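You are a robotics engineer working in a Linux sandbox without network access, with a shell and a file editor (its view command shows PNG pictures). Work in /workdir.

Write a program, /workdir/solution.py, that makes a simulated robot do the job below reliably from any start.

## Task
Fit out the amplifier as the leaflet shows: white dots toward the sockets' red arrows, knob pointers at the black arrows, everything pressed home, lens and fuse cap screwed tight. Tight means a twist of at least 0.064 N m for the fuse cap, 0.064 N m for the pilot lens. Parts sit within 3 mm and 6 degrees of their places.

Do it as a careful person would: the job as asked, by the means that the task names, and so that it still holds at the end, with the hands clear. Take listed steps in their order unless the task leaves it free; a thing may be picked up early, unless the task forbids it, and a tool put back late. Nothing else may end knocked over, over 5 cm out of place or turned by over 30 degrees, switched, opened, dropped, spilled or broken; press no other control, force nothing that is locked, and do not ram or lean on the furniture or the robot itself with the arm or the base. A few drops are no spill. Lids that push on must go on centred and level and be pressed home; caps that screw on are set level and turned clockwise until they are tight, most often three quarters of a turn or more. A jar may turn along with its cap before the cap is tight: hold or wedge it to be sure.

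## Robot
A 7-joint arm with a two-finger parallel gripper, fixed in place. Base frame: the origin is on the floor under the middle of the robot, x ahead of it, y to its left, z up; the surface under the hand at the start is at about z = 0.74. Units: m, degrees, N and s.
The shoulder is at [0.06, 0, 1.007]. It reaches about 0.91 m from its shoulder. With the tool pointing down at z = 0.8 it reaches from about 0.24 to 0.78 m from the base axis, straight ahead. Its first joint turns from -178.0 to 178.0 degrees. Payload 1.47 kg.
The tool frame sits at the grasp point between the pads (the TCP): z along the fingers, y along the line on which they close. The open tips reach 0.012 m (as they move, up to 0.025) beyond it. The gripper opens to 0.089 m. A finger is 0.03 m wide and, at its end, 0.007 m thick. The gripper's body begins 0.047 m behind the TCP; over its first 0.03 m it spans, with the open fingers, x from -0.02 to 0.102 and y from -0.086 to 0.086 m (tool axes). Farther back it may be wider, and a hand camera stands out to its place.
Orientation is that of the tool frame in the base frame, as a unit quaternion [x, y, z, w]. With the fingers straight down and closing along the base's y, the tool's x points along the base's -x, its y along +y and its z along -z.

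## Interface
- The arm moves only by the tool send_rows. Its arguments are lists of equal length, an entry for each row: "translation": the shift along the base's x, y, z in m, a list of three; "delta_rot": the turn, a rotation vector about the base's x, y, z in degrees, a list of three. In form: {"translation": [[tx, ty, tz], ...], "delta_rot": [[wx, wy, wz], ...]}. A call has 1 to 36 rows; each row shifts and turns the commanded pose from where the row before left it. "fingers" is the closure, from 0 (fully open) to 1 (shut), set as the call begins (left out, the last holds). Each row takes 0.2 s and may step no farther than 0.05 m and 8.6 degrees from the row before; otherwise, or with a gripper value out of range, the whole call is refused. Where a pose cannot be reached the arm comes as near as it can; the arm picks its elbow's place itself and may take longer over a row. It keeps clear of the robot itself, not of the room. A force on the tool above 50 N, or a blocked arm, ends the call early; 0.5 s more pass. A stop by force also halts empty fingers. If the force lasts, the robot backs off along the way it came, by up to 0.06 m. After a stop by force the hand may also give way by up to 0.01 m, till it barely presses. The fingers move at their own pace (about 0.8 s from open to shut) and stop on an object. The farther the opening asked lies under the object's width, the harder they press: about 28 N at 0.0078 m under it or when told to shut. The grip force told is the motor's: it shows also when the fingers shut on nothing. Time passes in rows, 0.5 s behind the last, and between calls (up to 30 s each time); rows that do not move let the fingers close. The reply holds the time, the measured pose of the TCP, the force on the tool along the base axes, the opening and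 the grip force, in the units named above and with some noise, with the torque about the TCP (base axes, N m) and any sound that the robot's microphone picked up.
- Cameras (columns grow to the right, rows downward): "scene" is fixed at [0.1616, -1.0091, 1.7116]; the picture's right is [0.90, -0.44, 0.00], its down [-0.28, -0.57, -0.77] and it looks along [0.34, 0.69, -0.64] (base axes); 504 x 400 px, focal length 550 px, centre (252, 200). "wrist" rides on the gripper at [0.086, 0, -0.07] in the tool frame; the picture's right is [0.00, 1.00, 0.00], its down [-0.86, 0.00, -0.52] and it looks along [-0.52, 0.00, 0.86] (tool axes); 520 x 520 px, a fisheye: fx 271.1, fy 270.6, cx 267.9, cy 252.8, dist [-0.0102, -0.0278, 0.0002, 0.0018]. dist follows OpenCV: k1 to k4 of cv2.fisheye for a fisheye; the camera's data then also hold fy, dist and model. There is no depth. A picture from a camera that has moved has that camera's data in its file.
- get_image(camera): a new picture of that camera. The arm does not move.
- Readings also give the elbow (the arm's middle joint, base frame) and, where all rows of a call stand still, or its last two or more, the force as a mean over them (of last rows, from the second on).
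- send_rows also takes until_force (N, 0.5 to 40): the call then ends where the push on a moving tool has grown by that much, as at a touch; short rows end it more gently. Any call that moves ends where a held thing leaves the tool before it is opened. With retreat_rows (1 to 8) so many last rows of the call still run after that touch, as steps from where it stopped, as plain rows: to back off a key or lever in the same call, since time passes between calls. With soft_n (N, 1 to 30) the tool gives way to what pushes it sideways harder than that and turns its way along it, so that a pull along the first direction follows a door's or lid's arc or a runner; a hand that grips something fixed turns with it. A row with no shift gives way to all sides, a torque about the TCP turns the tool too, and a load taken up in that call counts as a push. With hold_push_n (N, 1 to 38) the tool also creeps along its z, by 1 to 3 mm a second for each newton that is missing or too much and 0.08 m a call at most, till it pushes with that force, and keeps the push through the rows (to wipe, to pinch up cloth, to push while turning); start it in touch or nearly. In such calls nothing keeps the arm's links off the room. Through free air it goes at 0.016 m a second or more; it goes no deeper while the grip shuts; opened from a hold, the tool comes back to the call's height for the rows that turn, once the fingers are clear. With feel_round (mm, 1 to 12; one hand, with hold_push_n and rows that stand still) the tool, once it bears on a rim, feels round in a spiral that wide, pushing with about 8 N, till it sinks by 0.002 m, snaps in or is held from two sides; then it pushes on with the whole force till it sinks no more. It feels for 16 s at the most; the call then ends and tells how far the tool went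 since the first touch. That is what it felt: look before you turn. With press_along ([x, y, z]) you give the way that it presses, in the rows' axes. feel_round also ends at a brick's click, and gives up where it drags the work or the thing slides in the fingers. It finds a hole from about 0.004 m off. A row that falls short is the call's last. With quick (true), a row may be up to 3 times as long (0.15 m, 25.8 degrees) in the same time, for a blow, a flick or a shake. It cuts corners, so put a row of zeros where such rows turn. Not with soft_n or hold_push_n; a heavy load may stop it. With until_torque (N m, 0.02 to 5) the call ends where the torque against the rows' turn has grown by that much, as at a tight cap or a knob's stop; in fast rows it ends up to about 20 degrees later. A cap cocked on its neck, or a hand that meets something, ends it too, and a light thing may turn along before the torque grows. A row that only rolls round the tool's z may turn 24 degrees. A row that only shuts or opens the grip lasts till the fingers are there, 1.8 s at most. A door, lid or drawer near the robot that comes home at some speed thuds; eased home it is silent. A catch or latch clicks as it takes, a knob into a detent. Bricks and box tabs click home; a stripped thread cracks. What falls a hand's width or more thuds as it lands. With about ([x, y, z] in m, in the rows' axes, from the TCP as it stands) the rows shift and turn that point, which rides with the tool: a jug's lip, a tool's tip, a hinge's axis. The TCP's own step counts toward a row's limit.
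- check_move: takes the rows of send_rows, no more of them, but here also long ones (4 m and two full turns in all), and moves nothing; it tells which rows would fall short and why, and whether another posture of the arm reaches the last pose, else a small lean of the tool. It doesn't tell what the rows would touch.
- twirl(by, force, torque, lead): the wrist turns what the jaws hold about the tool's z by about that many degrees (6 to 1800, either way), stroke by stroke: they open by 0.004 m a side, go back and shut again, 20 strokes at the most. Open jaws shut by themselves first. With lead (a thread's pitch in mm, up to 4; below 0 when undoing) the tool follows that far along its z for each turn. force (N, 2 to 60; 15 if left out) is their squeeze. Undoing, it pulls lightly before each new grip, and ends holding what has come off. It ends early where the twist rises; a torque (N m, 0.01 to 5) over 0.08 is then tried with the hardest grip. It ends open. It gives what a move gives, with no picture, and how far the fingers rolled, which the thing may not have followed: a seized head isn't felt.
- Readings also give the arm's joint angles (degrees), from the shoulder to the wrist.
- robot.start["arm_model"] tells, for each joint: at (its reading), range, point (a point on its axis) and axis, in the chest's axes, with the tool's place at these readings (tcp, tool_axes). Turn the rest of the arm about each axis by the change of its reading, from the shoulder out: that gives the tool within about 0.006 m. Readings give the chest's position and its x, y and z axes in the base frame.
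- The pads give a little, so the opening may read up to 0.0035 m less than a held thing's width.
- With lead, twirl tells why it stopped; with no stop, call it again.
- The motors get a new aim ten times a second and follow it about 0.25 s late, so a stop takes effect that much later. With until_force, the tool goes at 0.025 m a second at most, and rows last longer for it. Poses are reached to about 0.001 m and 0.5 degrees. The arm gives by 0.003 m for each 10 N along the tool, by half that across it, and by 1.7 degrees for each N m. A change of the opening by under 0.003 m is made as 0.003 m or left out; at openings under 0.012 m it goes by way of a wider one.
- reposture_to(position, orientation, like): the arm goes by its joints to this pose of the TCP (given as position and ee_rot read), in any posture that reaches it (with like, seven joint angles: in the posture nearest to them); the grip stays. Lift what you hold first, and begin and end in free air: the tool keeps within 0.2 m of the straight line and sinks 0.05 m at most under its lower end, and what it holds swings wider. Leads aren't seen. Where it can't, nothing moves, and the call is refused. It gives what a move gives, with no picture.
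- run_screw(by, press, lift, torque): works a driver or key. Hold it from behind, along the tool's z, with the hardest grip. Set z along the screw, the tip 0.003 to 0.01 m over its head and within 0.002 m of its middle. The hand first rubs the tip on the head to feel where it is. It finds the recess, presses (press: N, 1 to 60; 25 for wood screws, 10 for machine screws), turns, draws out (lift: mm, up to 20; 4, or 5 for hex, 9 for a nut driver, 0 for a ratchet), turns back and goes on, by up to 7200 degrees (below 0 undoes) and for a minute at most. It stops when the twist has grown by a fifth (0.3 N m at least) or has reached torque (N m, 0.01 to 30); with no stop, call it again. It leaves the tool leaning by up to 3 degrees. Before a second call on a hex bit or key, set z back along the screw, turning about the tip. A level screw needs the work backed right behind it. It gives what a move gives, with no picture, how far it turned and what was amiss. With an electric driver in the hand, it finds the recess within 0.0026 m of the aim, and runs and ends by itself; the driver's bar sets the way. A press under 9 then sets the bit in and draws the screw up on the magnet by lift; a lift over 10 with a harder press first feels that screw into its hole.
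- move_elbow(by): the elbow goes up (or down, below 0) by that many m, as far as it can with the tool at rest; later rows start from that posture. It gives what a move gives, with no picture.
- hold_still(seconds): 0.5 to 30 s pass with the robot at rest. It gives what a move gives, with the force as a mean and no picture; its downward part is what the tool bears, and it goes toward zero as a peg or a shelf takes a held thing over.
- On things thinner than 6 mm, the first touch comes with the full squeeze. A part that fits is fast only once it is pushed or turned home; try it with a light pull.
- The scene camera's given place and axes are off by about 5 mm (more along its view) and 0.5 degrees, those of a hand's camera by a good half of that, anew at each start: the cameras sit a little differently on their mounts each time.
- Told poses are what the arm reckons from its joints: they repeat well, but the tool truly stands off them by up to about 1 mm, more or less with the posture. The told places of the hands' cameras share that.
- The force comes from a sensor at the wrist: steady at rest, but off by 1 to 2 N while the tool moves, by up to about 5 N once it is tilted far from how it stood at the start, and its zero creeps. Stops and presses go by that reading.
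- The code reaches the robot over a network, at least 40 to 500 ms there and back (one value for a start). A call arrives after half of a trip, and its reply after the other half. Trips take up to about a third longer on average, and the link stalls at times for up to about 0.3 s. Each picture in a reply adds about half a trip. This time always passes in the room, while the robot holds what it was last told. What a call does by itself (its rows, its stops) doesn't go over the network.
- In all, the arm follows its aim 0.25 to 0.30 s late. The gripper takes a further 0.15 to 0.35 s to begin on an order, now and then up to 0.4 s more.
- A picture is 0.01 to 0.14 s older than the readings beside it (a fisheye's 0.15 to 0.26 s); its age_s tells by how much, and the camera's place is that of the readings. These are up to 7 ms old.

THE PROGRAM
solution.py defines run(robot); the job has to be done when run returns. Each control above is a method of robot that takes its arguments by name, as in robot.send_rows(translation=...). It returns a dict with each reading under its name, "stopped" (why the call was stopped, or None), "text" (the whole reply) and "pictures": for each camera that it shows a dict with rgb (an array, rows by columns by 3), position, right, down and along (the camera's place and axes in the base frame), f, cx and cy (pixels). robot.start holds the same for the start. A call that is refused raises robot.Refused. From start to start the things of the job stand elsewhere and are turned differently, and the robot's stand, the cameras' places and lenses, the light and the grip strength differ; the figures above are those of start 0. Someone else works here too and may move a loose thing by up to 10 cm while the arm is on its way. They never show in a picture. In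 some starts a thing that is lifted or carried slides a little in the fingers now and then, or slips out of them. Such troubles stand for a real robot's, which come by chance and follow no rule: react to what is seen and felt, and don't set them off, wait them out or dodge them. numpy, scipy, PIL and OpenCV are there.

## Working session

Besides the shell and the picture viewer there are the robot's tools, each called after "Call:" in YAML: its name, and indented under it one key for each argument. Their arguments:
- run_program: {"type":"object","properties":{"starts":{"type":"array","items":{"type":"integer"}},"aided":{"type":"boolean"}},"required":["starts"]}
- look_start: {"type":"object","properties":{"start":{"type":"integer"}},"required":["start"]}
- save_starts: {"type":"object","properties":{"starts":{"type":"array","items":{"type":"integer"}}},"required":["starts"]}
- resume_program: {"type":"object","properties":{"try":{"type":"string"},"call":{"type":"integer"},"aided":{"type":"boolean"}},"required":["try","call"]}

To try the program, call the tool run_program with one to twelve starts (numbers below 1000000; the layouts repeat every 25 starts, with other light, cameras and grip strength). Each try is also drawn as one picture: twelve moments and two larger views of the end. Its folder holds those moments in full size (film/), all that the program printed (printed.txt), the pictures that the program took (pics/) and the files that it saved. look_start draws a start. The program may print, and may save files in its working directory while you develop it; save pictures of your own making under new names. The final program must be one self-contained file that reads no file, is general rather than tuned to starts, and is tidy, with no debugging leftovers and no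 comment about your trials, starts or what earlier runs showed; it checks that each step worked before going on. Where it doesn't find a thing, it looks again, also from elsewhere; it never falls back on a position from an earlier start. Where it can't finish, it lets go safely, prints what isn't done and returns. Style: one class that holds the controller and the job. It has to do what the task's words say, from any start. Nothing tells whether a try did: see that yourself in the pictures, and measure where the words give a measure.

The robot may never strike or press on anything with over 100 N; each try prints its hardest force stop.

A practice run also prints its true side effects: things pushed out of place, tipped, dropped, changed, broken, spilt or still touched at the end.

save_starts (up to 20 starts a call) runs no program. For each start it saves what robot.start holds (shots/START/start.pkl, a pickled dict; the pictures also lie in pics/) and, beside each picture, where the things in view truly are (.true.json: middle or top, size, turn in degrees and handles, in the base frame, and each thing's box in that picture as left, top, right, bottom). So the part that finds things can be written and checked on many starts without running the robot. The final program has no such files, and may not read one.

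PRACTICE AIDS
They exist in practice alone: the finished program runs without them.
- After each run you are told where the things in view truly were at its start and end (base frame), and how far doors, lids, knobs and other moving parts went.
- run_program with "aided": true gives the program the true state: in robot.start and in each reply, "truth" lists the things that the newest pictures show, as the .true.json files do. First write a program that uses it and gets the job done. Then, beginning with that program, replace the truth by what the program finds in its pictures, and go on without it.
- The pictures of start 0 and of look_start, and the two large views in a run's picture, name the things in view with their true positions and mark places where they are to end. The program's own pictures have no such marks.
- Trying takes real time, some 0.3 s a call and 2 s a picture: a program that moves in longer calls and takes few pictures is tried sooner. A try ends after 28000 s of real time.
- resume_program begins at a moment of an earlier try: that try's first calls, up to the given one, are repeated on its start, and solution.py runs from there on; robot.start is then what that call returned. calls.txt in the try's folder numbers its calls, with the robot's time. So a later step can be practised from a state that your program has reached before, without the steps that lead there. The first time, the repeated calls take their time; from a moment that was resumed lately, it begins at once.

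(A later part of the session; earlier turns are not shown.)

```bash
cd /workdir && grep -nE "^[<>!MTP]" runs/036_start144/log.txt | grep -vE "check_chassis|dot_in" | cut -c1-190 | sed -n 1,400p | awk 'NR>=20 && NR<=150'
```

```text
118:< find_dot True K[135.2 224.5 798.5] tilt 0 head 134.3 q0.64 TRUE d[ 0.5  0.8 -0. ] tilt 0 yaw -135.0 ft [0.749, 0.849] 
119:< plan_fit recti hop(0.3/0.2 final) lean 0>0 end K[ 62. -32. 855.] pitch 0  
120:> take recti hop(0.3/0.2 final) call 115
125:< confirm True  
134:< lower  above 10.8 
139:< seat  above 2.8 
142:> align rectifier [ 61.  -31.5 881. ] call 135
147:MOVED rectifier valve [ 61.9 -31.8 856.5] tilt 0 yaw -91.0 call 140
149:POINTER -0.5591112701881968 TRUE d[-0.1  0.2 51. ] tilt 0 yaw -91.0 ft [0.807, 0.906]
161:< press 0.80 {'snap'} 
166:> put_in capacitor [ 62.   32.  805.5] 13 7 call 156
173:< locate . K[112.7 169.  763.8] tilt 90 head -154.7 q0.75 TRUE d[-0.4  0.7 -0.3] tilt 90 yaw -118.0 ft [0.745, 0.784] cpu2
174:< plan_hop capac hop(inf/0.0 final) lean 89>0 end K[135. 225. 789.] pitch 0  
175:< plan_escape capac hop(2.6/0.0 rest) lean 7>0 end K[-195. -165.  756.] pitch 89  cpu5
176:> take capac hop(2.6/0.0 rest) call 164
181:< confirm True  
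191:< lower  above -0.4 cpu2
196:MOVED plug-in capacitor [-199.  -167.   755.5] tilt 90 yaw -150.0 call 183
199:< locate . K[-198.5 -166.9  755.7] tilt 90 head -56.6 q0.85 TRUE d[-0.5 -0.  -0.2] tilt 90 yaw -150.0 ft [0.733, 0.779] 
200:< plan_hop capac hop(5.1/0.0 final) lean 59>30 end K[135. 225. 789.] pitch 30  
201:> take capac hop(5.1/0.0 rest) call 186
206:< confirm True  
216:< lower  above 10.6 
222:< seat  above 1.9 
229:MOVED plug-in capacitor [134.3 225.7 788.5] tilt 0 yaw 147.0 call 212
232:< locate . K[134.8 224.9 789. ] tilt 0 head 0.0 q0.71 TRUE d[-0.5  0.8 -0.5] tilt 0 yaw 147.0 ft [0.749, 0.829] cpu3
247:< find_dot True K[134.8 224.9 789. ] tilt 0 head 57.0 q0.71 TRUE d[-0.5  0.8 -0.5] tilt 0 yaw 147.0 ft [0.749, 0.829] cpu2
248:< plan_fit capac hop(0.6/0.2 final) lean 0>0 end K[ 62.  32. 846.] pitch 0  
249:> take capac hop(0.6/0.2 final) call 229
254:< confirm True  
263:< lower  above 10.0 
268:< seat  above 3.6 
271:> align capacitor [ 60.6  32.  871. ] call 249
276:MOVED plug-in capacitor [ 61.6  32.5 846.5] tilt 0 yaw -89.0 call 254
278:POINTER 2.337653653398803 TRUE d[-0.4  0.5 41. ] tilt 0 yaw -89.0 ft [0.807, 0.886]
291:< press 0.00 {'snap'} 
295:> put_in preamp valve [ -8.  125.  805.5] 13 7 call 270
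303:< locate . K[ 28.8 214.  763.2] tilt 93 head -72.3 q0.79 TRUE d[ 0.4 -0.5 -0.8] tilt 93 yaw -176.0 ft [0.743, 0.783] cpu4
304:< plan_hop pream hop(14.5/0.0 rest) lean 19>12 end K[-195.  405.  755.] pitch 104  
305:> take pream hop(14.5/0.0 rest) call 279
310:< confirm True  
318:< lower  above 1.1 
323:MOVED preamp valve [-196.2  404.1  754.5] tilt 93 yaw 42.0 call 296
326:< locate . K[-195.4  404.1  755.1] tilt 94 head -58.6 q0.80 TRUE d[-0.8  0.1 -0.6] tilt 93 yaw 42.0 ft [0.735, 0.775] 
327:< plan_hop pream hop(4.2/0.0 final) lean 64>30 end K[135. 225. 784.] pitch 30  
328:> take pream hop(4.2/0.0 rest) call 299
334:< confirm True  
343:! lower the preamp valve slipped out of the fingers
344:! seat the preamp valve slipped out of the fingers
345:! put_in the preamp valve slipped out of the fingers
346:> recover call 312
352:MOVED preamp valve [-54.3 -56.6 896.5] tilt 41 yaw 110.0 call 319
354:> put_in preamp valve [ -8.  125.  805.5] 13 7 call 319
359:MOVED preamp valve [144.8 240.4 860.5] tilt 12 yaw -165.0 call 324
363:MOVED preamp valve [135.9 167.4 837.5] tilt 43 yaw 111.0 call 328
364:> survey . preamp valve call 328
369:MOVED preamp valve [-80.8 -49.9 935.5] tilt 43 yaw 141.0 call 333
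372:MOVED preamp valve [-59.2 261.2 935.5] tilt 43 yaw 171.0 call 336
375:MOVED preamp valve [131.8 240.4 935.5] tilt 43 yaw 81.0 call 339
378:MOVED preamp valve [121.1 -26.6 935.5] tilt 43 yaw 51.0 call 342
381:MOVED preamp valve [ 100.4 -249.6  933.5] tilt 40 yaw -10.0 call 345
386:MOVED preamp valve [-167.5 -280.   934.5] tilt 40 yaw 20.0 call 350
387:< survey . gua[ -34 -289]0.93 preNone0.80 pre[ -3 264]0.78 shi[105 292]0.86 shi[-20 337]0.73 kno[-63 203]0.78 kno[-82 291]0.63 kno[-16 209]0.44 pow[ 188 -218]0.67 pow[-196 -392]0.69 fus[
390:MOVED preamp valve [-277.5 -308.1  809.5] tilt 40 yaw 20.0 call 353
393:MOVED preamp valve [-270.5 -311.1  816.5] tilt 36 yaw -27.0 call 356
398:MOVED preamp valve [-348.5 -306.2  814.5] tilt 40 yaw 20.0 call 361
401:MOVED preamp valve [-342.5 -309.2  820.5] tilt 36 yaw -26.0 call 364
405:MOVED preamp valve [-412.5 -296.3  814.5] tilt 40 yaw 20.0 call 368
408:MOVED preamp valve [-407.5 -299.3  820.5] tilt 36 yaw -26.0 call 371
411:MOVED preamp valve [ 64.2 -92.7 914.5] tilt 40 yaw 80.0 call 374
415:MOVED preamp valve [ 71.1 -21.7 933.5] tilt 22 yaw 49.0 call 378
419:MOVED preamp valve [ -25.7 -119.8  911.5] tilt 40 yaw -10.0 call 382
422:MOVED preamp valve [  -7.7 -132.8  928.5] tilt 21 yaw -48.0 call 385
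427:MOVED preamp valve [ 77.8 237.4 827.5] tilt 54 yaw -5.0 call 390
430:MOVED preamp valve [105.8 236.4 843.5] tilt 33 yaw -82.0 call 393
435:MOVED preamp valve [-52.8 -32.8 876.5] tilt 54 yaw -95.0 call 398
439:MOVED preamp valve [-59.8 -80.8 897.5] tilt 24 yaw -163.0 call 402
440:> survey . preamp valve call 402
443:MOVED preamp valve [-171.1  179.   936.5] tilt 52 yaw -96.0 call 405
446:MOVED preamp valve [-196.5  478.   935.5] tilt 53 yaw -36.0 call 408
451:MOVED preamp valve [ 72.5 459.3 934.5] tilt 53 yaw -6.0 call 413
454:MOVED preamp valve [151.9 169.4 935.5] tilt 53 yaw -6.0 call 416
457:MOVED preamp valve [102.2 -89.6 935.5] tilt 53 yaw -36.0 call 419
460:MOVED preamp valve [  11.6 -400.7  935.5] tilt 52 yaw -6.0 call 422
465:MOVED preamp valve [-255.4 -410.1  935.5] tilt 53 yaw 24.0 call 427
470:MOVED preamp valve [-248.7 -168.1  935.5] tilt 52 yaw 54.0 call 432
471:< survey . gua[ -34 -289]0.92 preNone0.50 pre[ -2 263]0.64 shi[-22 336]0.89 shi[105 291]0.87 kno[-63 202]0.79 kno[-16 209]0.69 kno[-82 291]0.53 pow[ 187 -219]0.66 pow[-197 -392]0.74 fus[
475:MOVED preamp valve [-199.5  481.   810.5] tilt 53 yaw 174.0 call 436
480:MOVED preamp valve [-215.6  513.   827.5] tilt 31 yaw 159.0 call 441
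486:MOVED preamp valve [-135.5  454.1  810.5] tilt 51 yaw 173.0 call 447
490:MOVED preamp valve [-171.5  462.   830.5] tilt 21 yaw 136.0 call 451
495:MOVED preamp valve [-338.3 -435.2  809.5] tilt 51 yaw 83.0 call 456
498:MOVED preamp valve [-325.3 -418.2  826.5] tilt 30 yaw 39.0 call 459
502:MOVED preamp valve [-396.3 -463.3  817.5] tilt 51 yaw 53.0 call 463
505:MOVED preamp valve [-375.3 -454.2  833.5] tilt 30 yaw 9.0 call 466
509:MOVED preamp valve [-451.3 -486.3  820.5] tilt 51 yaw 53.0 call 470
512:MOVED preamp valve [-453.3 -463.3  826.5] tilt 44 yaw -32.0 call 473
517:MOVED preamp valve [-368.3 -439.2  810.5] tilt 51 yaw 23.0 call 478
520:MOVED preamp valve [-362.3 -443.2  816.5] tilt 44 yaw -32.0 call 481
526:MOVED preamp valve [-175.5  482.   805.5] tilt 47 yaw 142.0 call 487
530:MOVED preamp valve [-203.6  507.   827.5] tilt 17 yaw 106.0 call 491
536:MOVED preamp valve [ 154.6 -347.5  793.5] tilt 62 yaw 0.0 call 497
544:MOVED preamp valve [ 107.5 -309.6  801.5] tilt 50 yaw 4.0 call 506
547:MOVED preamp valve [ 117.5 -306.6  808.5] tilt 44 yaw -53.0 call 509
548:! locate the preamp valve wasn't found
549:! put_in the preamp valve wasn't found
550:> recover call 509
556:MOVED preamp valve [-54.   57.2 891.5] tilt 42 yaw -70.0 call 516
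558:> put_in preamp valve [ -8.  125.  805.5] 13 7 call 516
561:MOVED preamp valve [ -3.5 320.4 811.5] tilt 42 yaw -70.0 call 519
565:MOVED preamp valve [  9.6 284.4 833.5] tilt 12 yaw -104.0 call 523
566:< locate . K[ -3.8 263.6 763.3] tilt 93 head -0.6 q0.79 TRUE d[-0.5 -0.2 -0.8] tilt 93 yaw -103.0 ft [0.743, 0.783] cpu5
567:< plan_hop pream hop(7.7/0.0 rest) lean 2>3 end K[-196.  405.  755.] pitch 89  
568:> take pream hop(7.7/0.0 rest) call 523
572:MOVED preamp valve [ 33.5 338.5 762.5] tilt 96 yaw -14.0 call 527
573:MOVED valve shield [-494.2  536.8   19.5] tilt 90 yaw 114.0 call 527
574:< confirm True  
583:< lower  above -0.2 
588:MOVED preamp valve [-194.8  405.8  754.5] tilt 93 yaw 167.0 call 540
589:MOVED valve shield [-498.2  545.8   19.5] tilt 90 yaw 114.0 call 540
592:< locate . K[-193.2  405.6  755.2] tilt 93 head -95.5 q0.81 TRUE d[-1.6  0.2 -0.7] tilt 93 yaw 167.0 ft [0.735, 0.775] 
593:< plan_hop pream hop(4.2/0.0 final) lean 62>30 end K[134. 225. 784.] pitch 30  
594:> take pream hop(4.2/0.0 rest) call 543
598:! travel no clear way for the arm
599:! take no clear way for the arm
600:! put_in no clear way for the arm
601:> recover call 546
606:> put_in preamp valve [ -8.  125.  805.5] 13 7 call 551
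611:< locate . K[-192.5  405.7  754.7] tilt 93 head -103.2 q0.80 TRUE d[-1.7  0.4 -0.3] tilt 93 yaw 167.0 ft [0.735, 0.775] 
612:< plan_hop pream hop(6.1/0.0 final) lean 62>30 end K[135. 225. 784.] pitch 30  
613:> take pream hop(6.1/0.0 rest) call 557
```

```bash
cd /workdir && grep -nE "^[<>!MTP]" runs/036_start127/log.txt | grep -vE "check_chassis|dot_in" | cut -c1-190 | tail -150 | head -40; cat src/24_holds.py
```

```text
1501:> make_room knob call 1352
1502:> nudge knob call 1352
1503:< plan_nudge None None
1509:< locate . K[310.9 421.8 751.7] tilt 89 head -80.8 q0.50 TRUE d[-429.4 -121.7    1.3] tilt 28 yaw 21.0 ft [0.739, 0.767] 
1510:< plan_hop knob hop(inf/0.0 final) lean 89>0 end K[-196. -285.  748.] pitch 0  cpu7
1511:< plan_escape knob hop(inf/0.0 rest) lean 119>60 end K[-196. -285.  759.] pitch 30  cpu2
1512:> make_room knob call 1359
1513:> nudge knob call 1359
1514:< plan_nudge None None
1519:< locate . K[311.2 422.6 751.7] tilt 90 head 77.7 q0.51 TRUE d[-429.7 -122.5    1.3] tilt 28 yaw 21.0 ft [0.739, 0.767] 
1520:< plan_hop knob hop(inf/0.0 final) lean 90>0 end K[-196. -285.  748.] pitch 0  cpu6
1521:< plan_escape knob hop(inf/0.0 rest) lean 120>60 end K[-196. -285.  759.] pitch 30  cpu3
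1522:> make_room knob call 1365
1523:> nudge knob call 1365
1524:< plan_nudge None None
1525:! make_room no way to take the knob
1526:! put_in no way to take the knob
1527:> recover call 1365
1534:> put_in knob [-64.  10. 806.] 15 8 call 1372
1540:< locate . K[311.6 423.2 751.6] tilt 90 head 25.5 q0.51 TRUE d[-429.7 -122.8    1.4] tilt 28 yaw 21.0 ft [0.739, 0.767] 
1541:< plan_hop knob hop(inf/0.0 final) lean 90>0 end K[-195. -284.  748.] pitch 0  cpu7
1542:< plan_escape knob hop(inf/0.0 rest) lean 120>60 end K[-195. -284.  759.] pitch 30  cpu2
1543:> make_room knob call 1379
1544:> nudge knob call 1379
1545:< plan_nudge None None
1550:< locate . K[311.9 424.3 751.9] tilt 92 head 87.7 q0.50 TRUE d[-430.  -123.9    1.1] tilt 28 yaw 21.0 ft [0.739, 0.767] 
1551:< plan_hop knob hop(inf/0.0 final) lean 92>0 end K[-195. -284.  748.] pitch 0  cpu7
1552:< plan_escape knob hop(inf/0.0 rest) lean 122>60 end K[-195. -284.  759.] pitch 30  cpu2
1553:> make_room knob call 1385
1554:> nudge knob call 1385
1555:< plan_nudge None None
1560:< locate . K[311.4 424.7 751.7] tilt 91 head 95.5 q0.50 TRUE d[-429.6 -124.4    1.3] tilt 28 yaw 21.0 ft [0.739, 0.767] 
1561:< plan_hop knob hop(inf/0.0 final) lean 90>0 end K[-195. -284.  748.] pitch 0  cpu6
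1562:< plan_escape knob hop(inf/0.0 rest) lean 120>60 end K[-195. -284.  759.] pitch 30  cpu2
1563:> make_room knob call 1391
1564:> nudge knob call 1391
1565:< plan_nudge None None
1566:! make_room no way to take the knob
1567:! put_in no way to take the knob
1568:> recover call 1391


def upturned(kind, at):
    """The pose of a part that lies in the same place with its ends swapped."""
    return at @ pose(kind.height * Z) @ turn(X, 180)


# ---------------------------------------------------------------------------------- ways to hold the parts

def find_holds(kind, width, opening, frame, marks, enough, anchors, pitches, pads):
    """Tool poses in a part's frame that close the fingers along a frame's y, their widths and their forfeits.

    The marks in that frame's x-z plane are where the pads can bear; so many of them are enough for a firm hold.
    An anchor comes to lie on the pads so far aside of their middle and so deep behind their tips.
    """
    anchor, pitch, flip, pad = grid(range(len(anchors)), pitches, (0, 180), range(len(pads)))
    corner = np.where(np.sin(np.radians(2 * pitch + 1)) * (90 - flip) > 0, 1, -1)
    side, depth = np.array(pads)[pad.astype(int)].T
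    tip = fingertips(width)
    tools = (pose(np.array(anchors)[anchor.astype(int)]) @ turn(Y, 180 + pitch) @ turn(Z, flip)
             @ pose(np.stack([-corner * side, 0 * side, depth - tip], -1)))
    x, _, z = np.moveaxis(apply(invert(tools), marks), -1, 0)
    bearing = np.clip(np.min([15 - np.abs(x), tip - z - width / 25, z - tip + 36], 0) / min(4, width / 4), 0, 1)
    firm = bearing.sum(1) / enough
    tools = frame @ tools
    lever = np.linalg.norm(apply(tools, (0, 0, tip - 10)) - 0.55 * kind.height * Z, axis=1)
    forfeits = (4 * np.maximum(1 - firm, 0) + lever / 70 + np.abs(side) / 25 + np.maximum(5 - depth, 0) * (width > 10)
                + 2 * np.maximum(-clearance(tools, hand_balls(width), kind.solids) - 0.8, 0))
    edge = np.array([(x, y * (width / 2 + 0.6), tip, 0) for x in range(-15, 16, 3) for y in (-1, 1)])
    ahead, behind = (clearance(tools @ pose(reach * Z), edge, kind.solids) < 0 for reach in (2.5, -3))
    forfeits += 3 * (ahead & ~behind)  # the tips reach out as they shut, and would jam on a shoulder there
    keep = (firm > 0.55) & (clearance(tools, hand_balls(opening), kind.solids) > 1) & (
        (side == 0) | (pitch % 90 > 0) | ((pitch == 0) & (kind in (CAP, LENS))))
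    return tools[keep], np.full(keep.sum(), width), forfeits[keep]


def grips(opening, rolls, *found):
    """A set of holds, how far the fingers open for them, and the turns of the part that leave it as it is."""
    holds, widths, forfeits = (np.concatenate(column) for column in zip(*found))
    return SimpleNamespace(opening=opening, rolls=rolls, holds=holds, widths=widths, forfeits=forfeits)


def resting(kind, turns):
    """The poses in which a part, turned so, rests on a floor with its middle over the origin."""
    poses = turns @ pose(-kind.height / 2 * Z)
    return pose(-apply(poses, kind.skin)[..., 2].min(-1)[..., None] * Z) @ poses


def set_handling(kind, width, barrel, anchors, tilt):
    """Adds to a round kind the poses in which it lies and the ways to hold it.

    The usual holds are firm ones on its barrel. The spare ones get it out of tight places: they are shallow,
    near its ends, or from end to end.
    """
    def holds(across, span, enough, anchors, pitches, pads):
        marks = np.outer(np.arange(*span), Z)
        return find_holds(kind, across, opening, np.eye(4), marks, enough, np.outer(anchors, Z), pitches, pads)

    kind.anchors, kind.width, opening = anchors, width, width + (8 if width > 10 else 12)
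    pads = PADS + [(-7, 7), (-10, 5), (0, 5)] * (kind.height < 30) + [(0, 2), (13, 1.5)] * (width < 10)
    enough = min(19, 0.65 * (barrel[1] - barrel[0]))
    kind.usual = grips(opening, turn(Z, np.arange(0, 360, 15)),
                       holds(width, barrel, enough, anchors, np.arange(0, 181, 15), pads))
    kind.spares = [grips(opening, turn(Z, np.arange(0, 360, 7.5)), *(
        holds(across, span, 0.55 * enough, np.arange(span[0] - 7, span[1] + 8, 6), np.arange(30, 151, 15), SPARE_PADS)
        for across, span in [(width, barrel)] + [(30.6, (13, 33))] * (kind in (RECTIFIER, PREAMP))))]
    if 30 < kind.height <= 80:
        crosswise, opening = pose(kind.height / 2 * Z) @ turn(X, 90), min(kind.height + 12, 88)
        kind.spares.append(grips(opening, kind.spares[0].rolls, find_holds(
            kind, kind.height, opening, crosswise, np.zeros((1, 3)), 1, [(0, 0, 0)], (0,), PADS[:2])))
    kind.rests = resting(kind, turn(Z, np.arange(0, 360, 30)) @ turn(Y, -tilt))
    if kind in (KNOB, CAP, LENS):
        kind.rests = pose(7 * Z) @ kind.rests  # so that a finger's corner may reach below them


def set_guard_handling(kind):
    """The guard is held across its barred sides or between its top and its lower rails; as a last resort by a leg."""
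    def holds(step, pads):
        x, z = grid(np.arange(-50, 51, 5), np.arange(52, 101, 4))
        anchors = [(x, 0, z) for x in np.arange(-40, 41, 4 * step) for z in (76, 88)]
        sides = find_holds(kind, 44, 60, np.eye(4), np.stack([x, 0 * x, z], -1), 20,
                           anchors, np.arange(-120, 121, 15), pads)
        x, z = grid(np.arange(-51, 52), (-21, 21))
        anchors = [(x, 0, z) for x in np.arange(-30, 31, 3 * step) for z in (-18, 18)]
        rails = find_holds(kind, 51, 60, pose((0, 0, 75.5)) @ turn(X, 90), np.stack([x, 0 * x, z], -1), 19,
                           anchors, np.arange(0, 360, 15), pads)
        return grips(60, rolls, sides, rails)

    rolls = turn(Z, np.array([0, 180]))
    legs = [find_holds(kind, 8, 24, pose(62 * X) @ turn(Z, roll), np.outer(np.arange(99), Z), 24,
                       np.outer((16, 25, 32), Z), np.arange(30, 151, 15), PADS[:2]) for roll in range(0, 360, 20)]
    kind.usual, kind.spares = holds(5, PADS), [holds(2, [(0, 5), (0, 20), (10, 4)]), grips(24, rolls, *legs)]
    lying = turn(Z, np.arange(0, 360, 30))[:, None] @ np.array([turn(X, 90), turn(Y, 90)])
    kind.rests = resting(kind, lying.reshape(-1, 4, 4))


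PADS, SPARE_PADS = [(0, 8), (0, 14), (7, 7), (10, 5)], [(0, 3.5), (0, 5), (0, 8), (10, 4)]
set_handling(RECTIFIER, 37, (50, 85), (62, 72), 86)
set_handling(CAPACITOR, 32.8, (25, 80), (38, 52, 66), 90)
set_handling(PREAMP, 28, (34, 61), (40, 50), 93)
set_handling(POWER, 29.6, (14, 81), (30, 52, 68), 91)
set_handling(SHIELD, 39, (0, 78), (20, 42, 64), 90)
set_handling(KNOB, 23.2, (0, 17), (6, 10.5, 13), 90)
set_handling(CAP, 20.8, (0, 24), (12, 17), 90)
set_handling(LENS, 20.8, (0, 12), (6, 9.8), 75)
set_handling(FUSE, 6, (14, 32), (27,), 90)
set_guard_handling(GUARD)
```

```bash
cd /workdir && sed -n 327,362p runs/036_start144/log.txt | cut -c1-220; sed -n 556,582p runs/036_start144/log.txt | cut -c1-220; cat src/22_parts.py
```

```text
< plan_hop pream hop(4.2/0.0 final) lean 64>30 end K[135. 225. 784.] pitch 30  
> take pream hop(4.2/0.0 rest) call 299
   #300 t538 swing K[-139.  392.  913.] q[ 30  30   2  83   2  93 -88] dq2 
   #301 t539 swing K[-143.  390. 1123.] q[ 28   7   4  83   2  93 -88] dq4 
   #302 t545 swing K[-213.  497.  918.] q[ 70  29  -2  97 -46  88 150] dq2 
   #303 t546 swing K[-229.  457.  790.] q[ 70  45  -2  97 -46  89 149] dq2 
   #305 pic44 wrist
< confirm True  
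   #306 t550 send_ K[-205.2  419.   768.5] F[ 0.4 -0.3  0.1] w36.4/0 {'until_force': 7} 
   #307 t552 send_ K[-205.   418.8  768.7] F[ 0.6 -0.4  0.3] w30.4/28 {'fingers': 0.787} 
   #308 t554 send_ K[-204.7  418.6  809.1] F[ 0.8 -0.5  0. ] w30.4/28 {'until_force': 15} 
   #309 t556 swing K[-187.  460.  995.] q[ 66  14  -2 105 -49  85 149] dq0 
   REFUSED reposture_to it found no way there; nothing moved
   #310 t559 swing K[ -12.  404. 1052.] q[ 44  24  -3  79 -39  79  36] dq2 
   #311 t562 swing K[ 138.  242. 1135.] q[ 19  34   0  54 -32  73 -75] dq0 
   #312 t564 swing K[131. 239. 844.] q[ 19  57   0  54 -31  74 -75] dq0 
! lower the preamp valve slipped out of the fingers
! seat the preamp valve slipped out of the fingers
! put_in the preamp valve slipped out of the fingers
> recover call 312
   #314 t566 send_ K[130.2 239.7 871.3] F[ 0.3 -0.3 -0.7] w27.2/22 {'until_force': 15} 
   #315 t568 swing K[ 140.  243. 1065.] q[ 19  40   0  52 -31  77 -77] dq0 
   #316 t571 swing K[ -54.  -62. 1077.] q[ -24    3   -3   98   16   71 -123] dq3 
   #317 t572 swing K[-54. -61. 928.] q[ -24   19   -2   98   17   71 -123] dq2 
   #319 pic45 wrist
MOVED preamp valve [-54.3 -56.6 896.5] tilt 41 yaw 110.0 call 319
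< check_chassis  [ 614.9 -120.2    0.5] -0.07 
> put_in preamp valve [ -8.  125.  805.5] 13 7 call 319
   #320 t574 swing K[-49. -61. 973.] q[ -24   14   -2   98   17   71 -123] dq0 
   #321 t577 swing K[136. 246. 945.] q[  12   30    2   89  -29   38 -149] dq2 
   #322 t579 swing K[128. 245. 885.] q[  12   35    2   89  -29   38 -149] dq2 
   #324 pic46 wrist
MOVED preamp valve [144.8 240.4 860.5] tilt 12 yaw -165.0 call 324
   #325 t584 swing K[145. 162. 926.] q[ -4  48   4  55  15  72 -96] dq4 
   #326 t586 swing K[136. 162. 868.] q[ -2  53   1  56  17  73 -97] dq1 
   #328 pic47 wrist
MOVED preamp valve [-54.   57.2 891.5] tilt 42 yaw -70.0 call 516
< check_chassis  [ 615.4 -120.4    0.5] -0.19 
> put_in preamp valve [ -8.  125.  805.5] 13 7 call 516
   #517 t912 swing K[ -3. 325. 847.] q[ 26  36  -1  87 -16  66 123] dq1 
   #519 pic95 wrist
MOVED preamp valve [ -3.5 320.4 811.5] tilt 42 yaw -70.0 call 519
   #520 t914 swing K[  7. 329. 899.] q[ 26  30  -1  87 -16  66 123] dq0 
   #521 t916 swing K[  3. 273. 867.] q[ 11  21   2 109  14  42 122] dq2 
   #523 pic96 wrist
MOVED preamp valve [  9.6 284.4 833.5] tilt 12 yaw -104.0 call 523
< locate . K[ -3.8 263.6 763.3] tilt 93 head -0.6 q0.79 TRUE d[-0.5 -0.2 -0.8] tilt 93 yaw -103.0 ft [0.743, 0.783] cpu5
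< plan_hop pream hop(7.7/0.0 rest) lean 2>3 end K[-196.  405.  755.] pitch 89  
> take pream hop(7.7/0.0 rest) call 523
   #524 t925 send_ K[  2.7 272.7 867.3] F[ 0.3 -0.6  0.2] w36.4/0 {'fingers': 0.596} 
   #525 t928 swing K[-22. 264. 829.] q[ 14  23   1 111  -2  43  18] dq1 ['heard: thud']
   #527 pic97 wrist
MOVED preamp valve [ 33.5 338.5 762.5] tilt 96 yaw -14.0 call 527
MOVED valve shield [-494.2  536.8   19.5] tilt 90 yaw 114.0 call 527
< confirm True  
   #528 t932 send_ K[-19.7 263.2 779.6] F[-0.1 -0.6  0. ] w36.4/0 {'until_force': 7} 
   #529 t934 send_ K[-19.8 263.3 779.7] F[ 0.  -0.8  0.2] w27.6/22 {'fingers': 0.787} 
   #530 t936 send_ K[-19.6 264.1 818.4] F[ 0.2 -0.7 -0.3] w27.6/21 {'until_force': 15} 
   #531 t938 swing K[ -6. 268. 867.] q[ 14  20   1 110  -2  42  18] dq0 
   #532 t941 swing K[-184.  431.  845.] q[ 43  11  -3 126  -2  40 132] dq3 
   #533 t942 swing K[-196.  421.  805.] q[ 44  16  -3 126  -3  40 133] dq3 
   #534 t944 send_ K[-195.4  420.9  779.8] F[ 0.1 -0.8 -0.4] w27.6/22 {'until_force': 5} 
   #535 t947 send_ K[-195.3  420.8  771.5] F[ 0.2 -0.5  0.2] w27.6/21 {'until_force': 4} ["stopped in row 11: the force on the tool changed by as much as was asked; the commanded pose now lies on the row's line, as far a

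# ---------------------------------------------------------------------------------- the parts' looks

# Colours as seen against a neutral table: mean and spread of log brightness, log red/green and log blue/green.
COLOURS = {
    "table": [(0.00, 0.00, 0.00, 0.08, 0.014, 0.016), (-0.25, 0.005, -0.015, 0.20, 0.018, 0.022)],
    "board": [(-0.58, 0.18, -0.15, 0.13, 0.02, 0.025), (-0.95, 0.19, -0.16, 0.27, 0.028, 0.038)],
    "plate": [(-0.66, -0.10, 0.12, 0.30, 0.03, 0.03), (-1.45, 0.04, -0.02, 0.25, 0.06, 0.06)],
    "gold": [(0.07, 0.06, -0.15, 0.20, 0.025, 0.04), (0.25, 0.01, -0.07, 0.10, 0.025, 0.06)],
    "white": [(0.12, 0.01, 0.01, 0.14, 0.02, 0.025), (-0.40, 0.04, -0.02, 0.35, 0.035, 0.04)],
    "red": [(-0.90, 1.20, 0.01, 0.22, 0.25, 0.06), (-0.50, 0.72, 0.02, 0.22, 0.24, 0.05)],
    "wine": [(-1.67, 1.30, 0.12, 0.30, 0.35, 0.08), (-1.40, 0.35, 0.03, 0.45, 0.20, 0.07)],
    "rust": [(-1.00, 0.49, -0.37, 0.27, 0.07, 0.08), (-0.67, 0.34, -0.18, 0.23, 0.07, 0.07)],
    "blue": [(-0.82, -0.34, 0.36, 0.55, 0.14, 0.09), (-0.93, -0.59, 0.51, 0.35, 0.10, 0.06)],
    "black": [(-1.10, 0.02, 0.015, 0.33, 0.028, 0.032), (-1.50, 0.08, -0.045, 0.33, 0.045, 0.05)],
    "dark": [(-2.60, 0.00, 0.00, 0.50, 0.08, 0.08), (-1.50, 0.02, 0.00, 0.45, 0.045, 0.05)],
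    "grey": [(-0.68, 0.01, 0.02, 0.30, 0.025, 0.03), (-1.08, 0.08, -0.05, 0.27, 0.045, 0.045)],
    "metal": [(0.00, 0.00, 0.03, 0.28, 0.02, 0.028), (-0.48, 0.05, -0.02, 0.20, 0.045, 0.045)],
    "chrome": [(-0.22, 0.01, 0.01, 0.28, 0.03, 0.03), (-0.80, 0.15, -0.09, 0.28, 0.06, 0.08)],
    "cream": [(0.12, 0.04, -0.07, 0.10, 0.015, 0.025), (-0.20, 0.06, -0.10, 0.22, 0.022, 0.03)],
}
MATERIALS = ["red", "rust", "blue", "wine", "black", "dark", "grey", "metal", "chrome", "cream", "white", "any"]
TO_COLOUR = np.float32([[1 / 3, 1 / 3, 1 / 3], [1, -1, 0], [0, -1, 1]])
# What may lie behind a part: whether it goes with the chassis, its solids and its colours. Table and board come first.
BACKDROPS = [(False, [box(*TABLE_TOP, 700, TABLE)], ["table"]), (False, GROUND[1:], ["board"]),
             (False, HOLDERS, ["white", "board"]), (False, [LABEL], ["white", "cream", "grey"]),
             (False, [LEADS], ["table", "red", "wine", "blue", "rust", "black", "grey"]),
             (True, CHASSIS[:1], ["plate", "gold", "black"]), (True, CHASSIS[1:], ["black", "grey"]),
             (True, FITTINGS, ["white", "black", "gold"])]


def likelihoods(colour, board, glare):
    """How likely each pixel's colour is for each material, given the pixels that show the board and those of glare."""
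    likely = {"any": 10.0}
    for name, modes in COLOURS.items():
        modes = np.float32(modes)
        if name == "board" and board.sum() > 4000:
            modes[:, 1:3] += np.clip(np.median(colour[board][::5, 1:], 0) - modes[0, 1:3], -0.04, 0.04)
        squares = [cv2.transform(((colour - mode[:3]) / mode[3:]) ** 2, np.ones((1, 3), np.float32)) for mode in modes]
        likely[name] = sum(np.exp(-0.5 * square) / (2 * mode[3:].prod()) for square, mode in zip(squares, modes))
    for name in ("cream", "white", "metal", "chrome", "gold"):
        likely[name] += np.float32(1200 if name == "cream" else 600) * glare
    return likely


def round_kind(name, count, key, bands, outline):
    """A part that is round about its axis.

    A band (z0, r0, z1, r1, material) is a strip of its coloured surface, listed from the foot's middle outward
    and up; the outline's corners (z, r) give its silhouette and, as cylinders, the room that it takes.
    The key is the colour by which it is sought, at the height "show"; "least" is the quality of a fit that counts.
    Its spots (place, normal, area, material) and edges (place, direction, two normals, length) are laid over views.
    """
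    height, radius = outline[-1][0], max(r for _, r in outline)
    pitch, spots, edges = max(radius / 3.6, 2), [], []
    for z0, r0, z1, r1, material in bands:
        length = np.hypot(z1 - z0, r1 - r0)
        rows = max(1, round(length / pitch))
        for t in (np.arange(rows) + 0.5) / rows:
            z, r = z0 + t * (z1 - z0), r0 + t * (r1 - r0)
            count_round = 2 * max(2, round(np.pi * r / pitch))
            for out in level((np.arange(count_round) + 0.5) * 360 / count_round):
                normal = ((z1 - z0) * out - (r1 - r0) * Z) / length
                if out[0] > 0 or r0 != r1:
                    area = 2 * np.pi * r * length / rows / count_round
                    spots.append((*(r * out + z * Z), *normal, area, MATERIALS.index(material)))
    for (z0, r0), (z1, r1) in zip(outline, outline[1:]):
        length = np.hypot(z1 - z0, r1 - r0)
        if z1 - z0 > 0.9 * length > 0 and r0 > 0.7 * radius:
            rows = max(1, round(length / 6))
            edges += [(0, side * (r0 + t * (r1 - r0)), z0 + t * (z1 - z0), 0, side * (r1 - r0) / length, 1,
                       1, 0, 0, 1, 0, 0, length / rows) for t in (np.arange(rows) + 0.5) / rows for side in (-1, 1)]
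    for z0, r0, z1, r1, _ in bands:
        if r0 == r1 > 0.7 * radius:
            edges += [(*(r0 * out + z * Z), *np.cross(Z, out), *out, 0, 0, end, np.pi * r0 / 8)
                      for z, end in ((z0, -1), (z1, 1)) for out in level(np.arange(11.0, 360, 22.5))]
    solids = [cylinder(0, 0, max(r0, r1), z0, z1) for (z0, r0), (z1, r1) in zip(outline, outline[1:]) if z1 > z0]
    stations = [(z0 + t * (z1 - z0), r0 + t * (r1 - r0)) for (z0, r0), (z1, r1) in zip(outline, outline[1:])
                if z1 > z0 for t in np.linspace(0, 1, 2 + int((z1 - z0) / 14))]
    skin = np.array([r * out + z * Z for z, r in stations for out in level(np.arange(0.0, 360, 45))])
    return SimpleNamespace(name=name, count=count, key=key, round=True, keyed=outline[0][1] < radius / 2, standing=None,
                           height=height, radius=radius, show=min(1.3 * radius, 28), least=0.4, dot=22,
                           spots=np.array(spots), edges=np.array(edges), solids=solids, skin=skin)


def valve_kind(name, count, colour, base, glass, anode):
    """A valve: a base of some colour between two heights, the outline of its glass, and the heights of its anode."""
    (low, high), (shoulder, radius), (top, crown) = base, *glass[-2:]
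    bands = [(4, 9, low - 1, 9, "any"), (low, 10, low, 15.3, colour), (low, 15.3, high, 15.3, colour),
             (anode[0], 6, anode[1], 6, "grey"), (shoulder, radius - 1, top - 2, crown + 1, "grey"),
             (top - 2, crown + 1, top, 0, "grey")]
    outline = [(0, 4), (3, 4), (3, 10), (low, 10), (low, 15.3), (high, 15.3)] + glass
    return round_kind(name, count, colour, bands, outline)


def collar(kind, bands):
    """The well coloured bands round a valve's white dot, as a kind of their own."""
    kind.collar = round_kind(kind.name, 0, kind.key, bands, [(z, r) for z0, r, z1, _, _ in bands for z in (z0, z1)])


def standing_shield():
    """A standing shield's side mirrors the table; its lid with the dark hole is what shows."""
    bands = [(0, 19.5, 77, 19.5, "any"), (78, 19, 78, 7.5, "metal"), (78, 5, 78, 0, "dark")]
    kind = round_kind("shield", 0, "dark", bands, [(0, 19.5), (78, 19.5)])
    kind.spots = kind.spots[kind.spots[:, 5] > 0.5]
    kind.spots[:, 6] *= np.where(kind.spots[:, 7] == MATERIALS.index("dark"), 8, 0.4)
    hole = [(*(5.8 * out + 78 * Z), *np.cross(Z, out), *Z, *Z, 8) for out in level(np.arange(0.0, 360, 22.5))]
    kind.edges, kind.show = np.vstack([kind.edges[kind.edges[:, 2] > 40], hole]), 78
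    return kind


def guard_kind():
    def rod(a, b, width, material="black"):
        length = np.linalg.norm(np.subtract(b, a))
        rows = round(length / 9)
        return [(*(a + t * np.subtract(b, a)), 0, 0, 0, width * length / rows, MATERIALS.index(material))
                for t in (np.arange(rows) + 0.5) / rows]

    spots, edges = [], []
    for side in (-1, 1):
        for dx, dy in ((2.6, 0), (-2.6, 0), (0, 2.6), (0, -2.6)):
            spots += rod((62 * side + dx, dy, 0), (62 * side + dx, dy, 99), 4)
        spots += rod((-52, 21 * side, 52), (52, 21 * side, 52), 4) + rod((-67, 21 * side, 100), (67, 21 * side, 100), 4)
        for x in range(-50, 51, 10):
            spots += rod((x, 21 * side, 54), (x, 21 * side, 99), 1.5)
        edges += [(x, 22 * side, 101, 1, 0, 0, 0, 0, 1, 0, side, 0, 8) for x in range(-64, 65, 8)]
        edges += [(68 * side, y, 101, 0, 1, 0, 0, 0, 1, side, 0, 0, 6) for y in range(-18, 19, 6)]
    spots += [(x, y, 101, 0, 0, 1, 100, MATERIALS.index("grey")) for x in range(-63, 64, 9) for y in (-17, -6, 6, 17)]
    solids = [cylinder(x, 0, 4, 0, 99) for x in (-62, 62)]
    solids += [box(-68, 68, -22, 22, 98, 101), box(-52, 52, -22, 22, 50, 99)]
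    skin = [(x, 0, z) for x in (-62, 62) for z in range(0, 99, 11)]
    skin += [(x, y, z) for y in (-22, 22) for z, end in ((50, 52), (67, 52), (84, 52), (101, 68))
             for x in np.linspace(-end, end, 9)]
    return SimpleNamespace(name="guard", count=1, key="black", round=False, keyed=False, standing=None,
                           height=101, radius=70, show=28, least=0.5,
                           spots=np.array(spots), edges=np.array(edges), solids=solids, skin=np.array(skin, float))


GUARD = guard_kind()
RECTIFIER = valve_kind("rectifier", 1, "rust", (12, 32),
                       [(32, 15), (50, 18.5), (82, 18.5), (88, 17.5), (99, 8)], (40, 81))
PREAMP = valve_kind("preamp valve", 2, "red", (13, 33.5), [(33.5, 14), (60, 14), (70, 7)], (41, 52))
POWER = valve_kind("power valve", 2, "black", (13, 33.5), [(33.5, 14.8), (80, 14.6), (90, 7)], (41, 73))
CAPACITOR = round_kind("capacitor", 1, "blue", [
    (4, 9, 12, 9, "any"), (13, 10, 13, 15.3, "black"), (13, 15.3, 24.5, 15.3, "black"), (24.5, 16.4, 80, 16.4, "blue"),
    (80, 16.4, 80, 13, "blue"), (80, 13, 80, 0, "metal")],
    [(0, 4), (3, 4), (3, 10), (13, 10), (13, 15.3), (24.5, 15.3), (24.5, 16.4), (80, 16.4)])
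SHIELD = round_kind("shield", 2, "metal", [
    (0, 0, 0, 18, "grey"), (0, 19.5, 77, 19.5, "metal"), (78, 19, 78, 5, "metal"), (78, 4, 78, 0, "dark")],
    [(0, 19.5), (78, 19.5)])
KNOB = round_kind("knob", 3, "cream", [
    (0, 0, 0, 11.6, "cream"), (0, 11.6, 17, 11.6, "cream"), (17, 11.6, 17, 0, "cream")], [(0, 11.6), (17, 11.6)])
CAP = round_kind("fuse cap", 1, "black", [
    (0, 0, 0, 10.4, "black"), (0, 10.4, 23, 10.4, "black"), (24, 10.4, 24, 5.5, "black"), (24, 5, 24, 0, "white")],
    [(0, 10.4), (24, 10.4)])
LENS = round_kind("lens", 1, "red", [
    (0, 0, 0, 7, "wine"), (0, 7.5, 0, 10.4, "metal"), (0, 10.4, 12, 10.4, "chrome"), (12, 10.4, 12, 8.6, "metal"),
    (12, 8.6, 17, 6, "red"), (17, 6, 19, 0, "red")], [(0, 10.4), (12, 10.4), (12, 8.6), (17, 6), (19, 2)])
FUSE = round_kind("fuse", 1, "metal", [
    (0, 3, 6, 3, "chrome"), (26, 3, 32, 3, "chrome"), (32, 3, 32, 0, "metal")], [(0, 3), (32, 3)])
SHIELD.standing, SHIELD.least, KNOB.least, CAPACITOR.dot = standing_shield(), 0.3, 0.3, 19
collar(RECTIFIER, [(13, 15.3, 31, 15.3, "rust")])
collar(PREAMP, [(14, 15.3, 32.5, 15.3, "red")])
collar(POWER, [(14, 15.3, 32.5, 15.3, "black")])
collar(CAPACITOR, [(14, 15.3, 24.5, 15.3, "black"), (24.5, 16.4, 50, 16.4, "blue")])
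STANDERS = [SHIELD, KNOB, CAP, LENS]  # the parts that stand on their own feet
KINDS = [GUARD, CAPACITOR, PREAMP, RECTIFIER, SHIELD, KNOB, POWER, CAP, LENS, FUSE]


def middle(kind, at):
    return apply(at, kind.height / 2 * Z)
```

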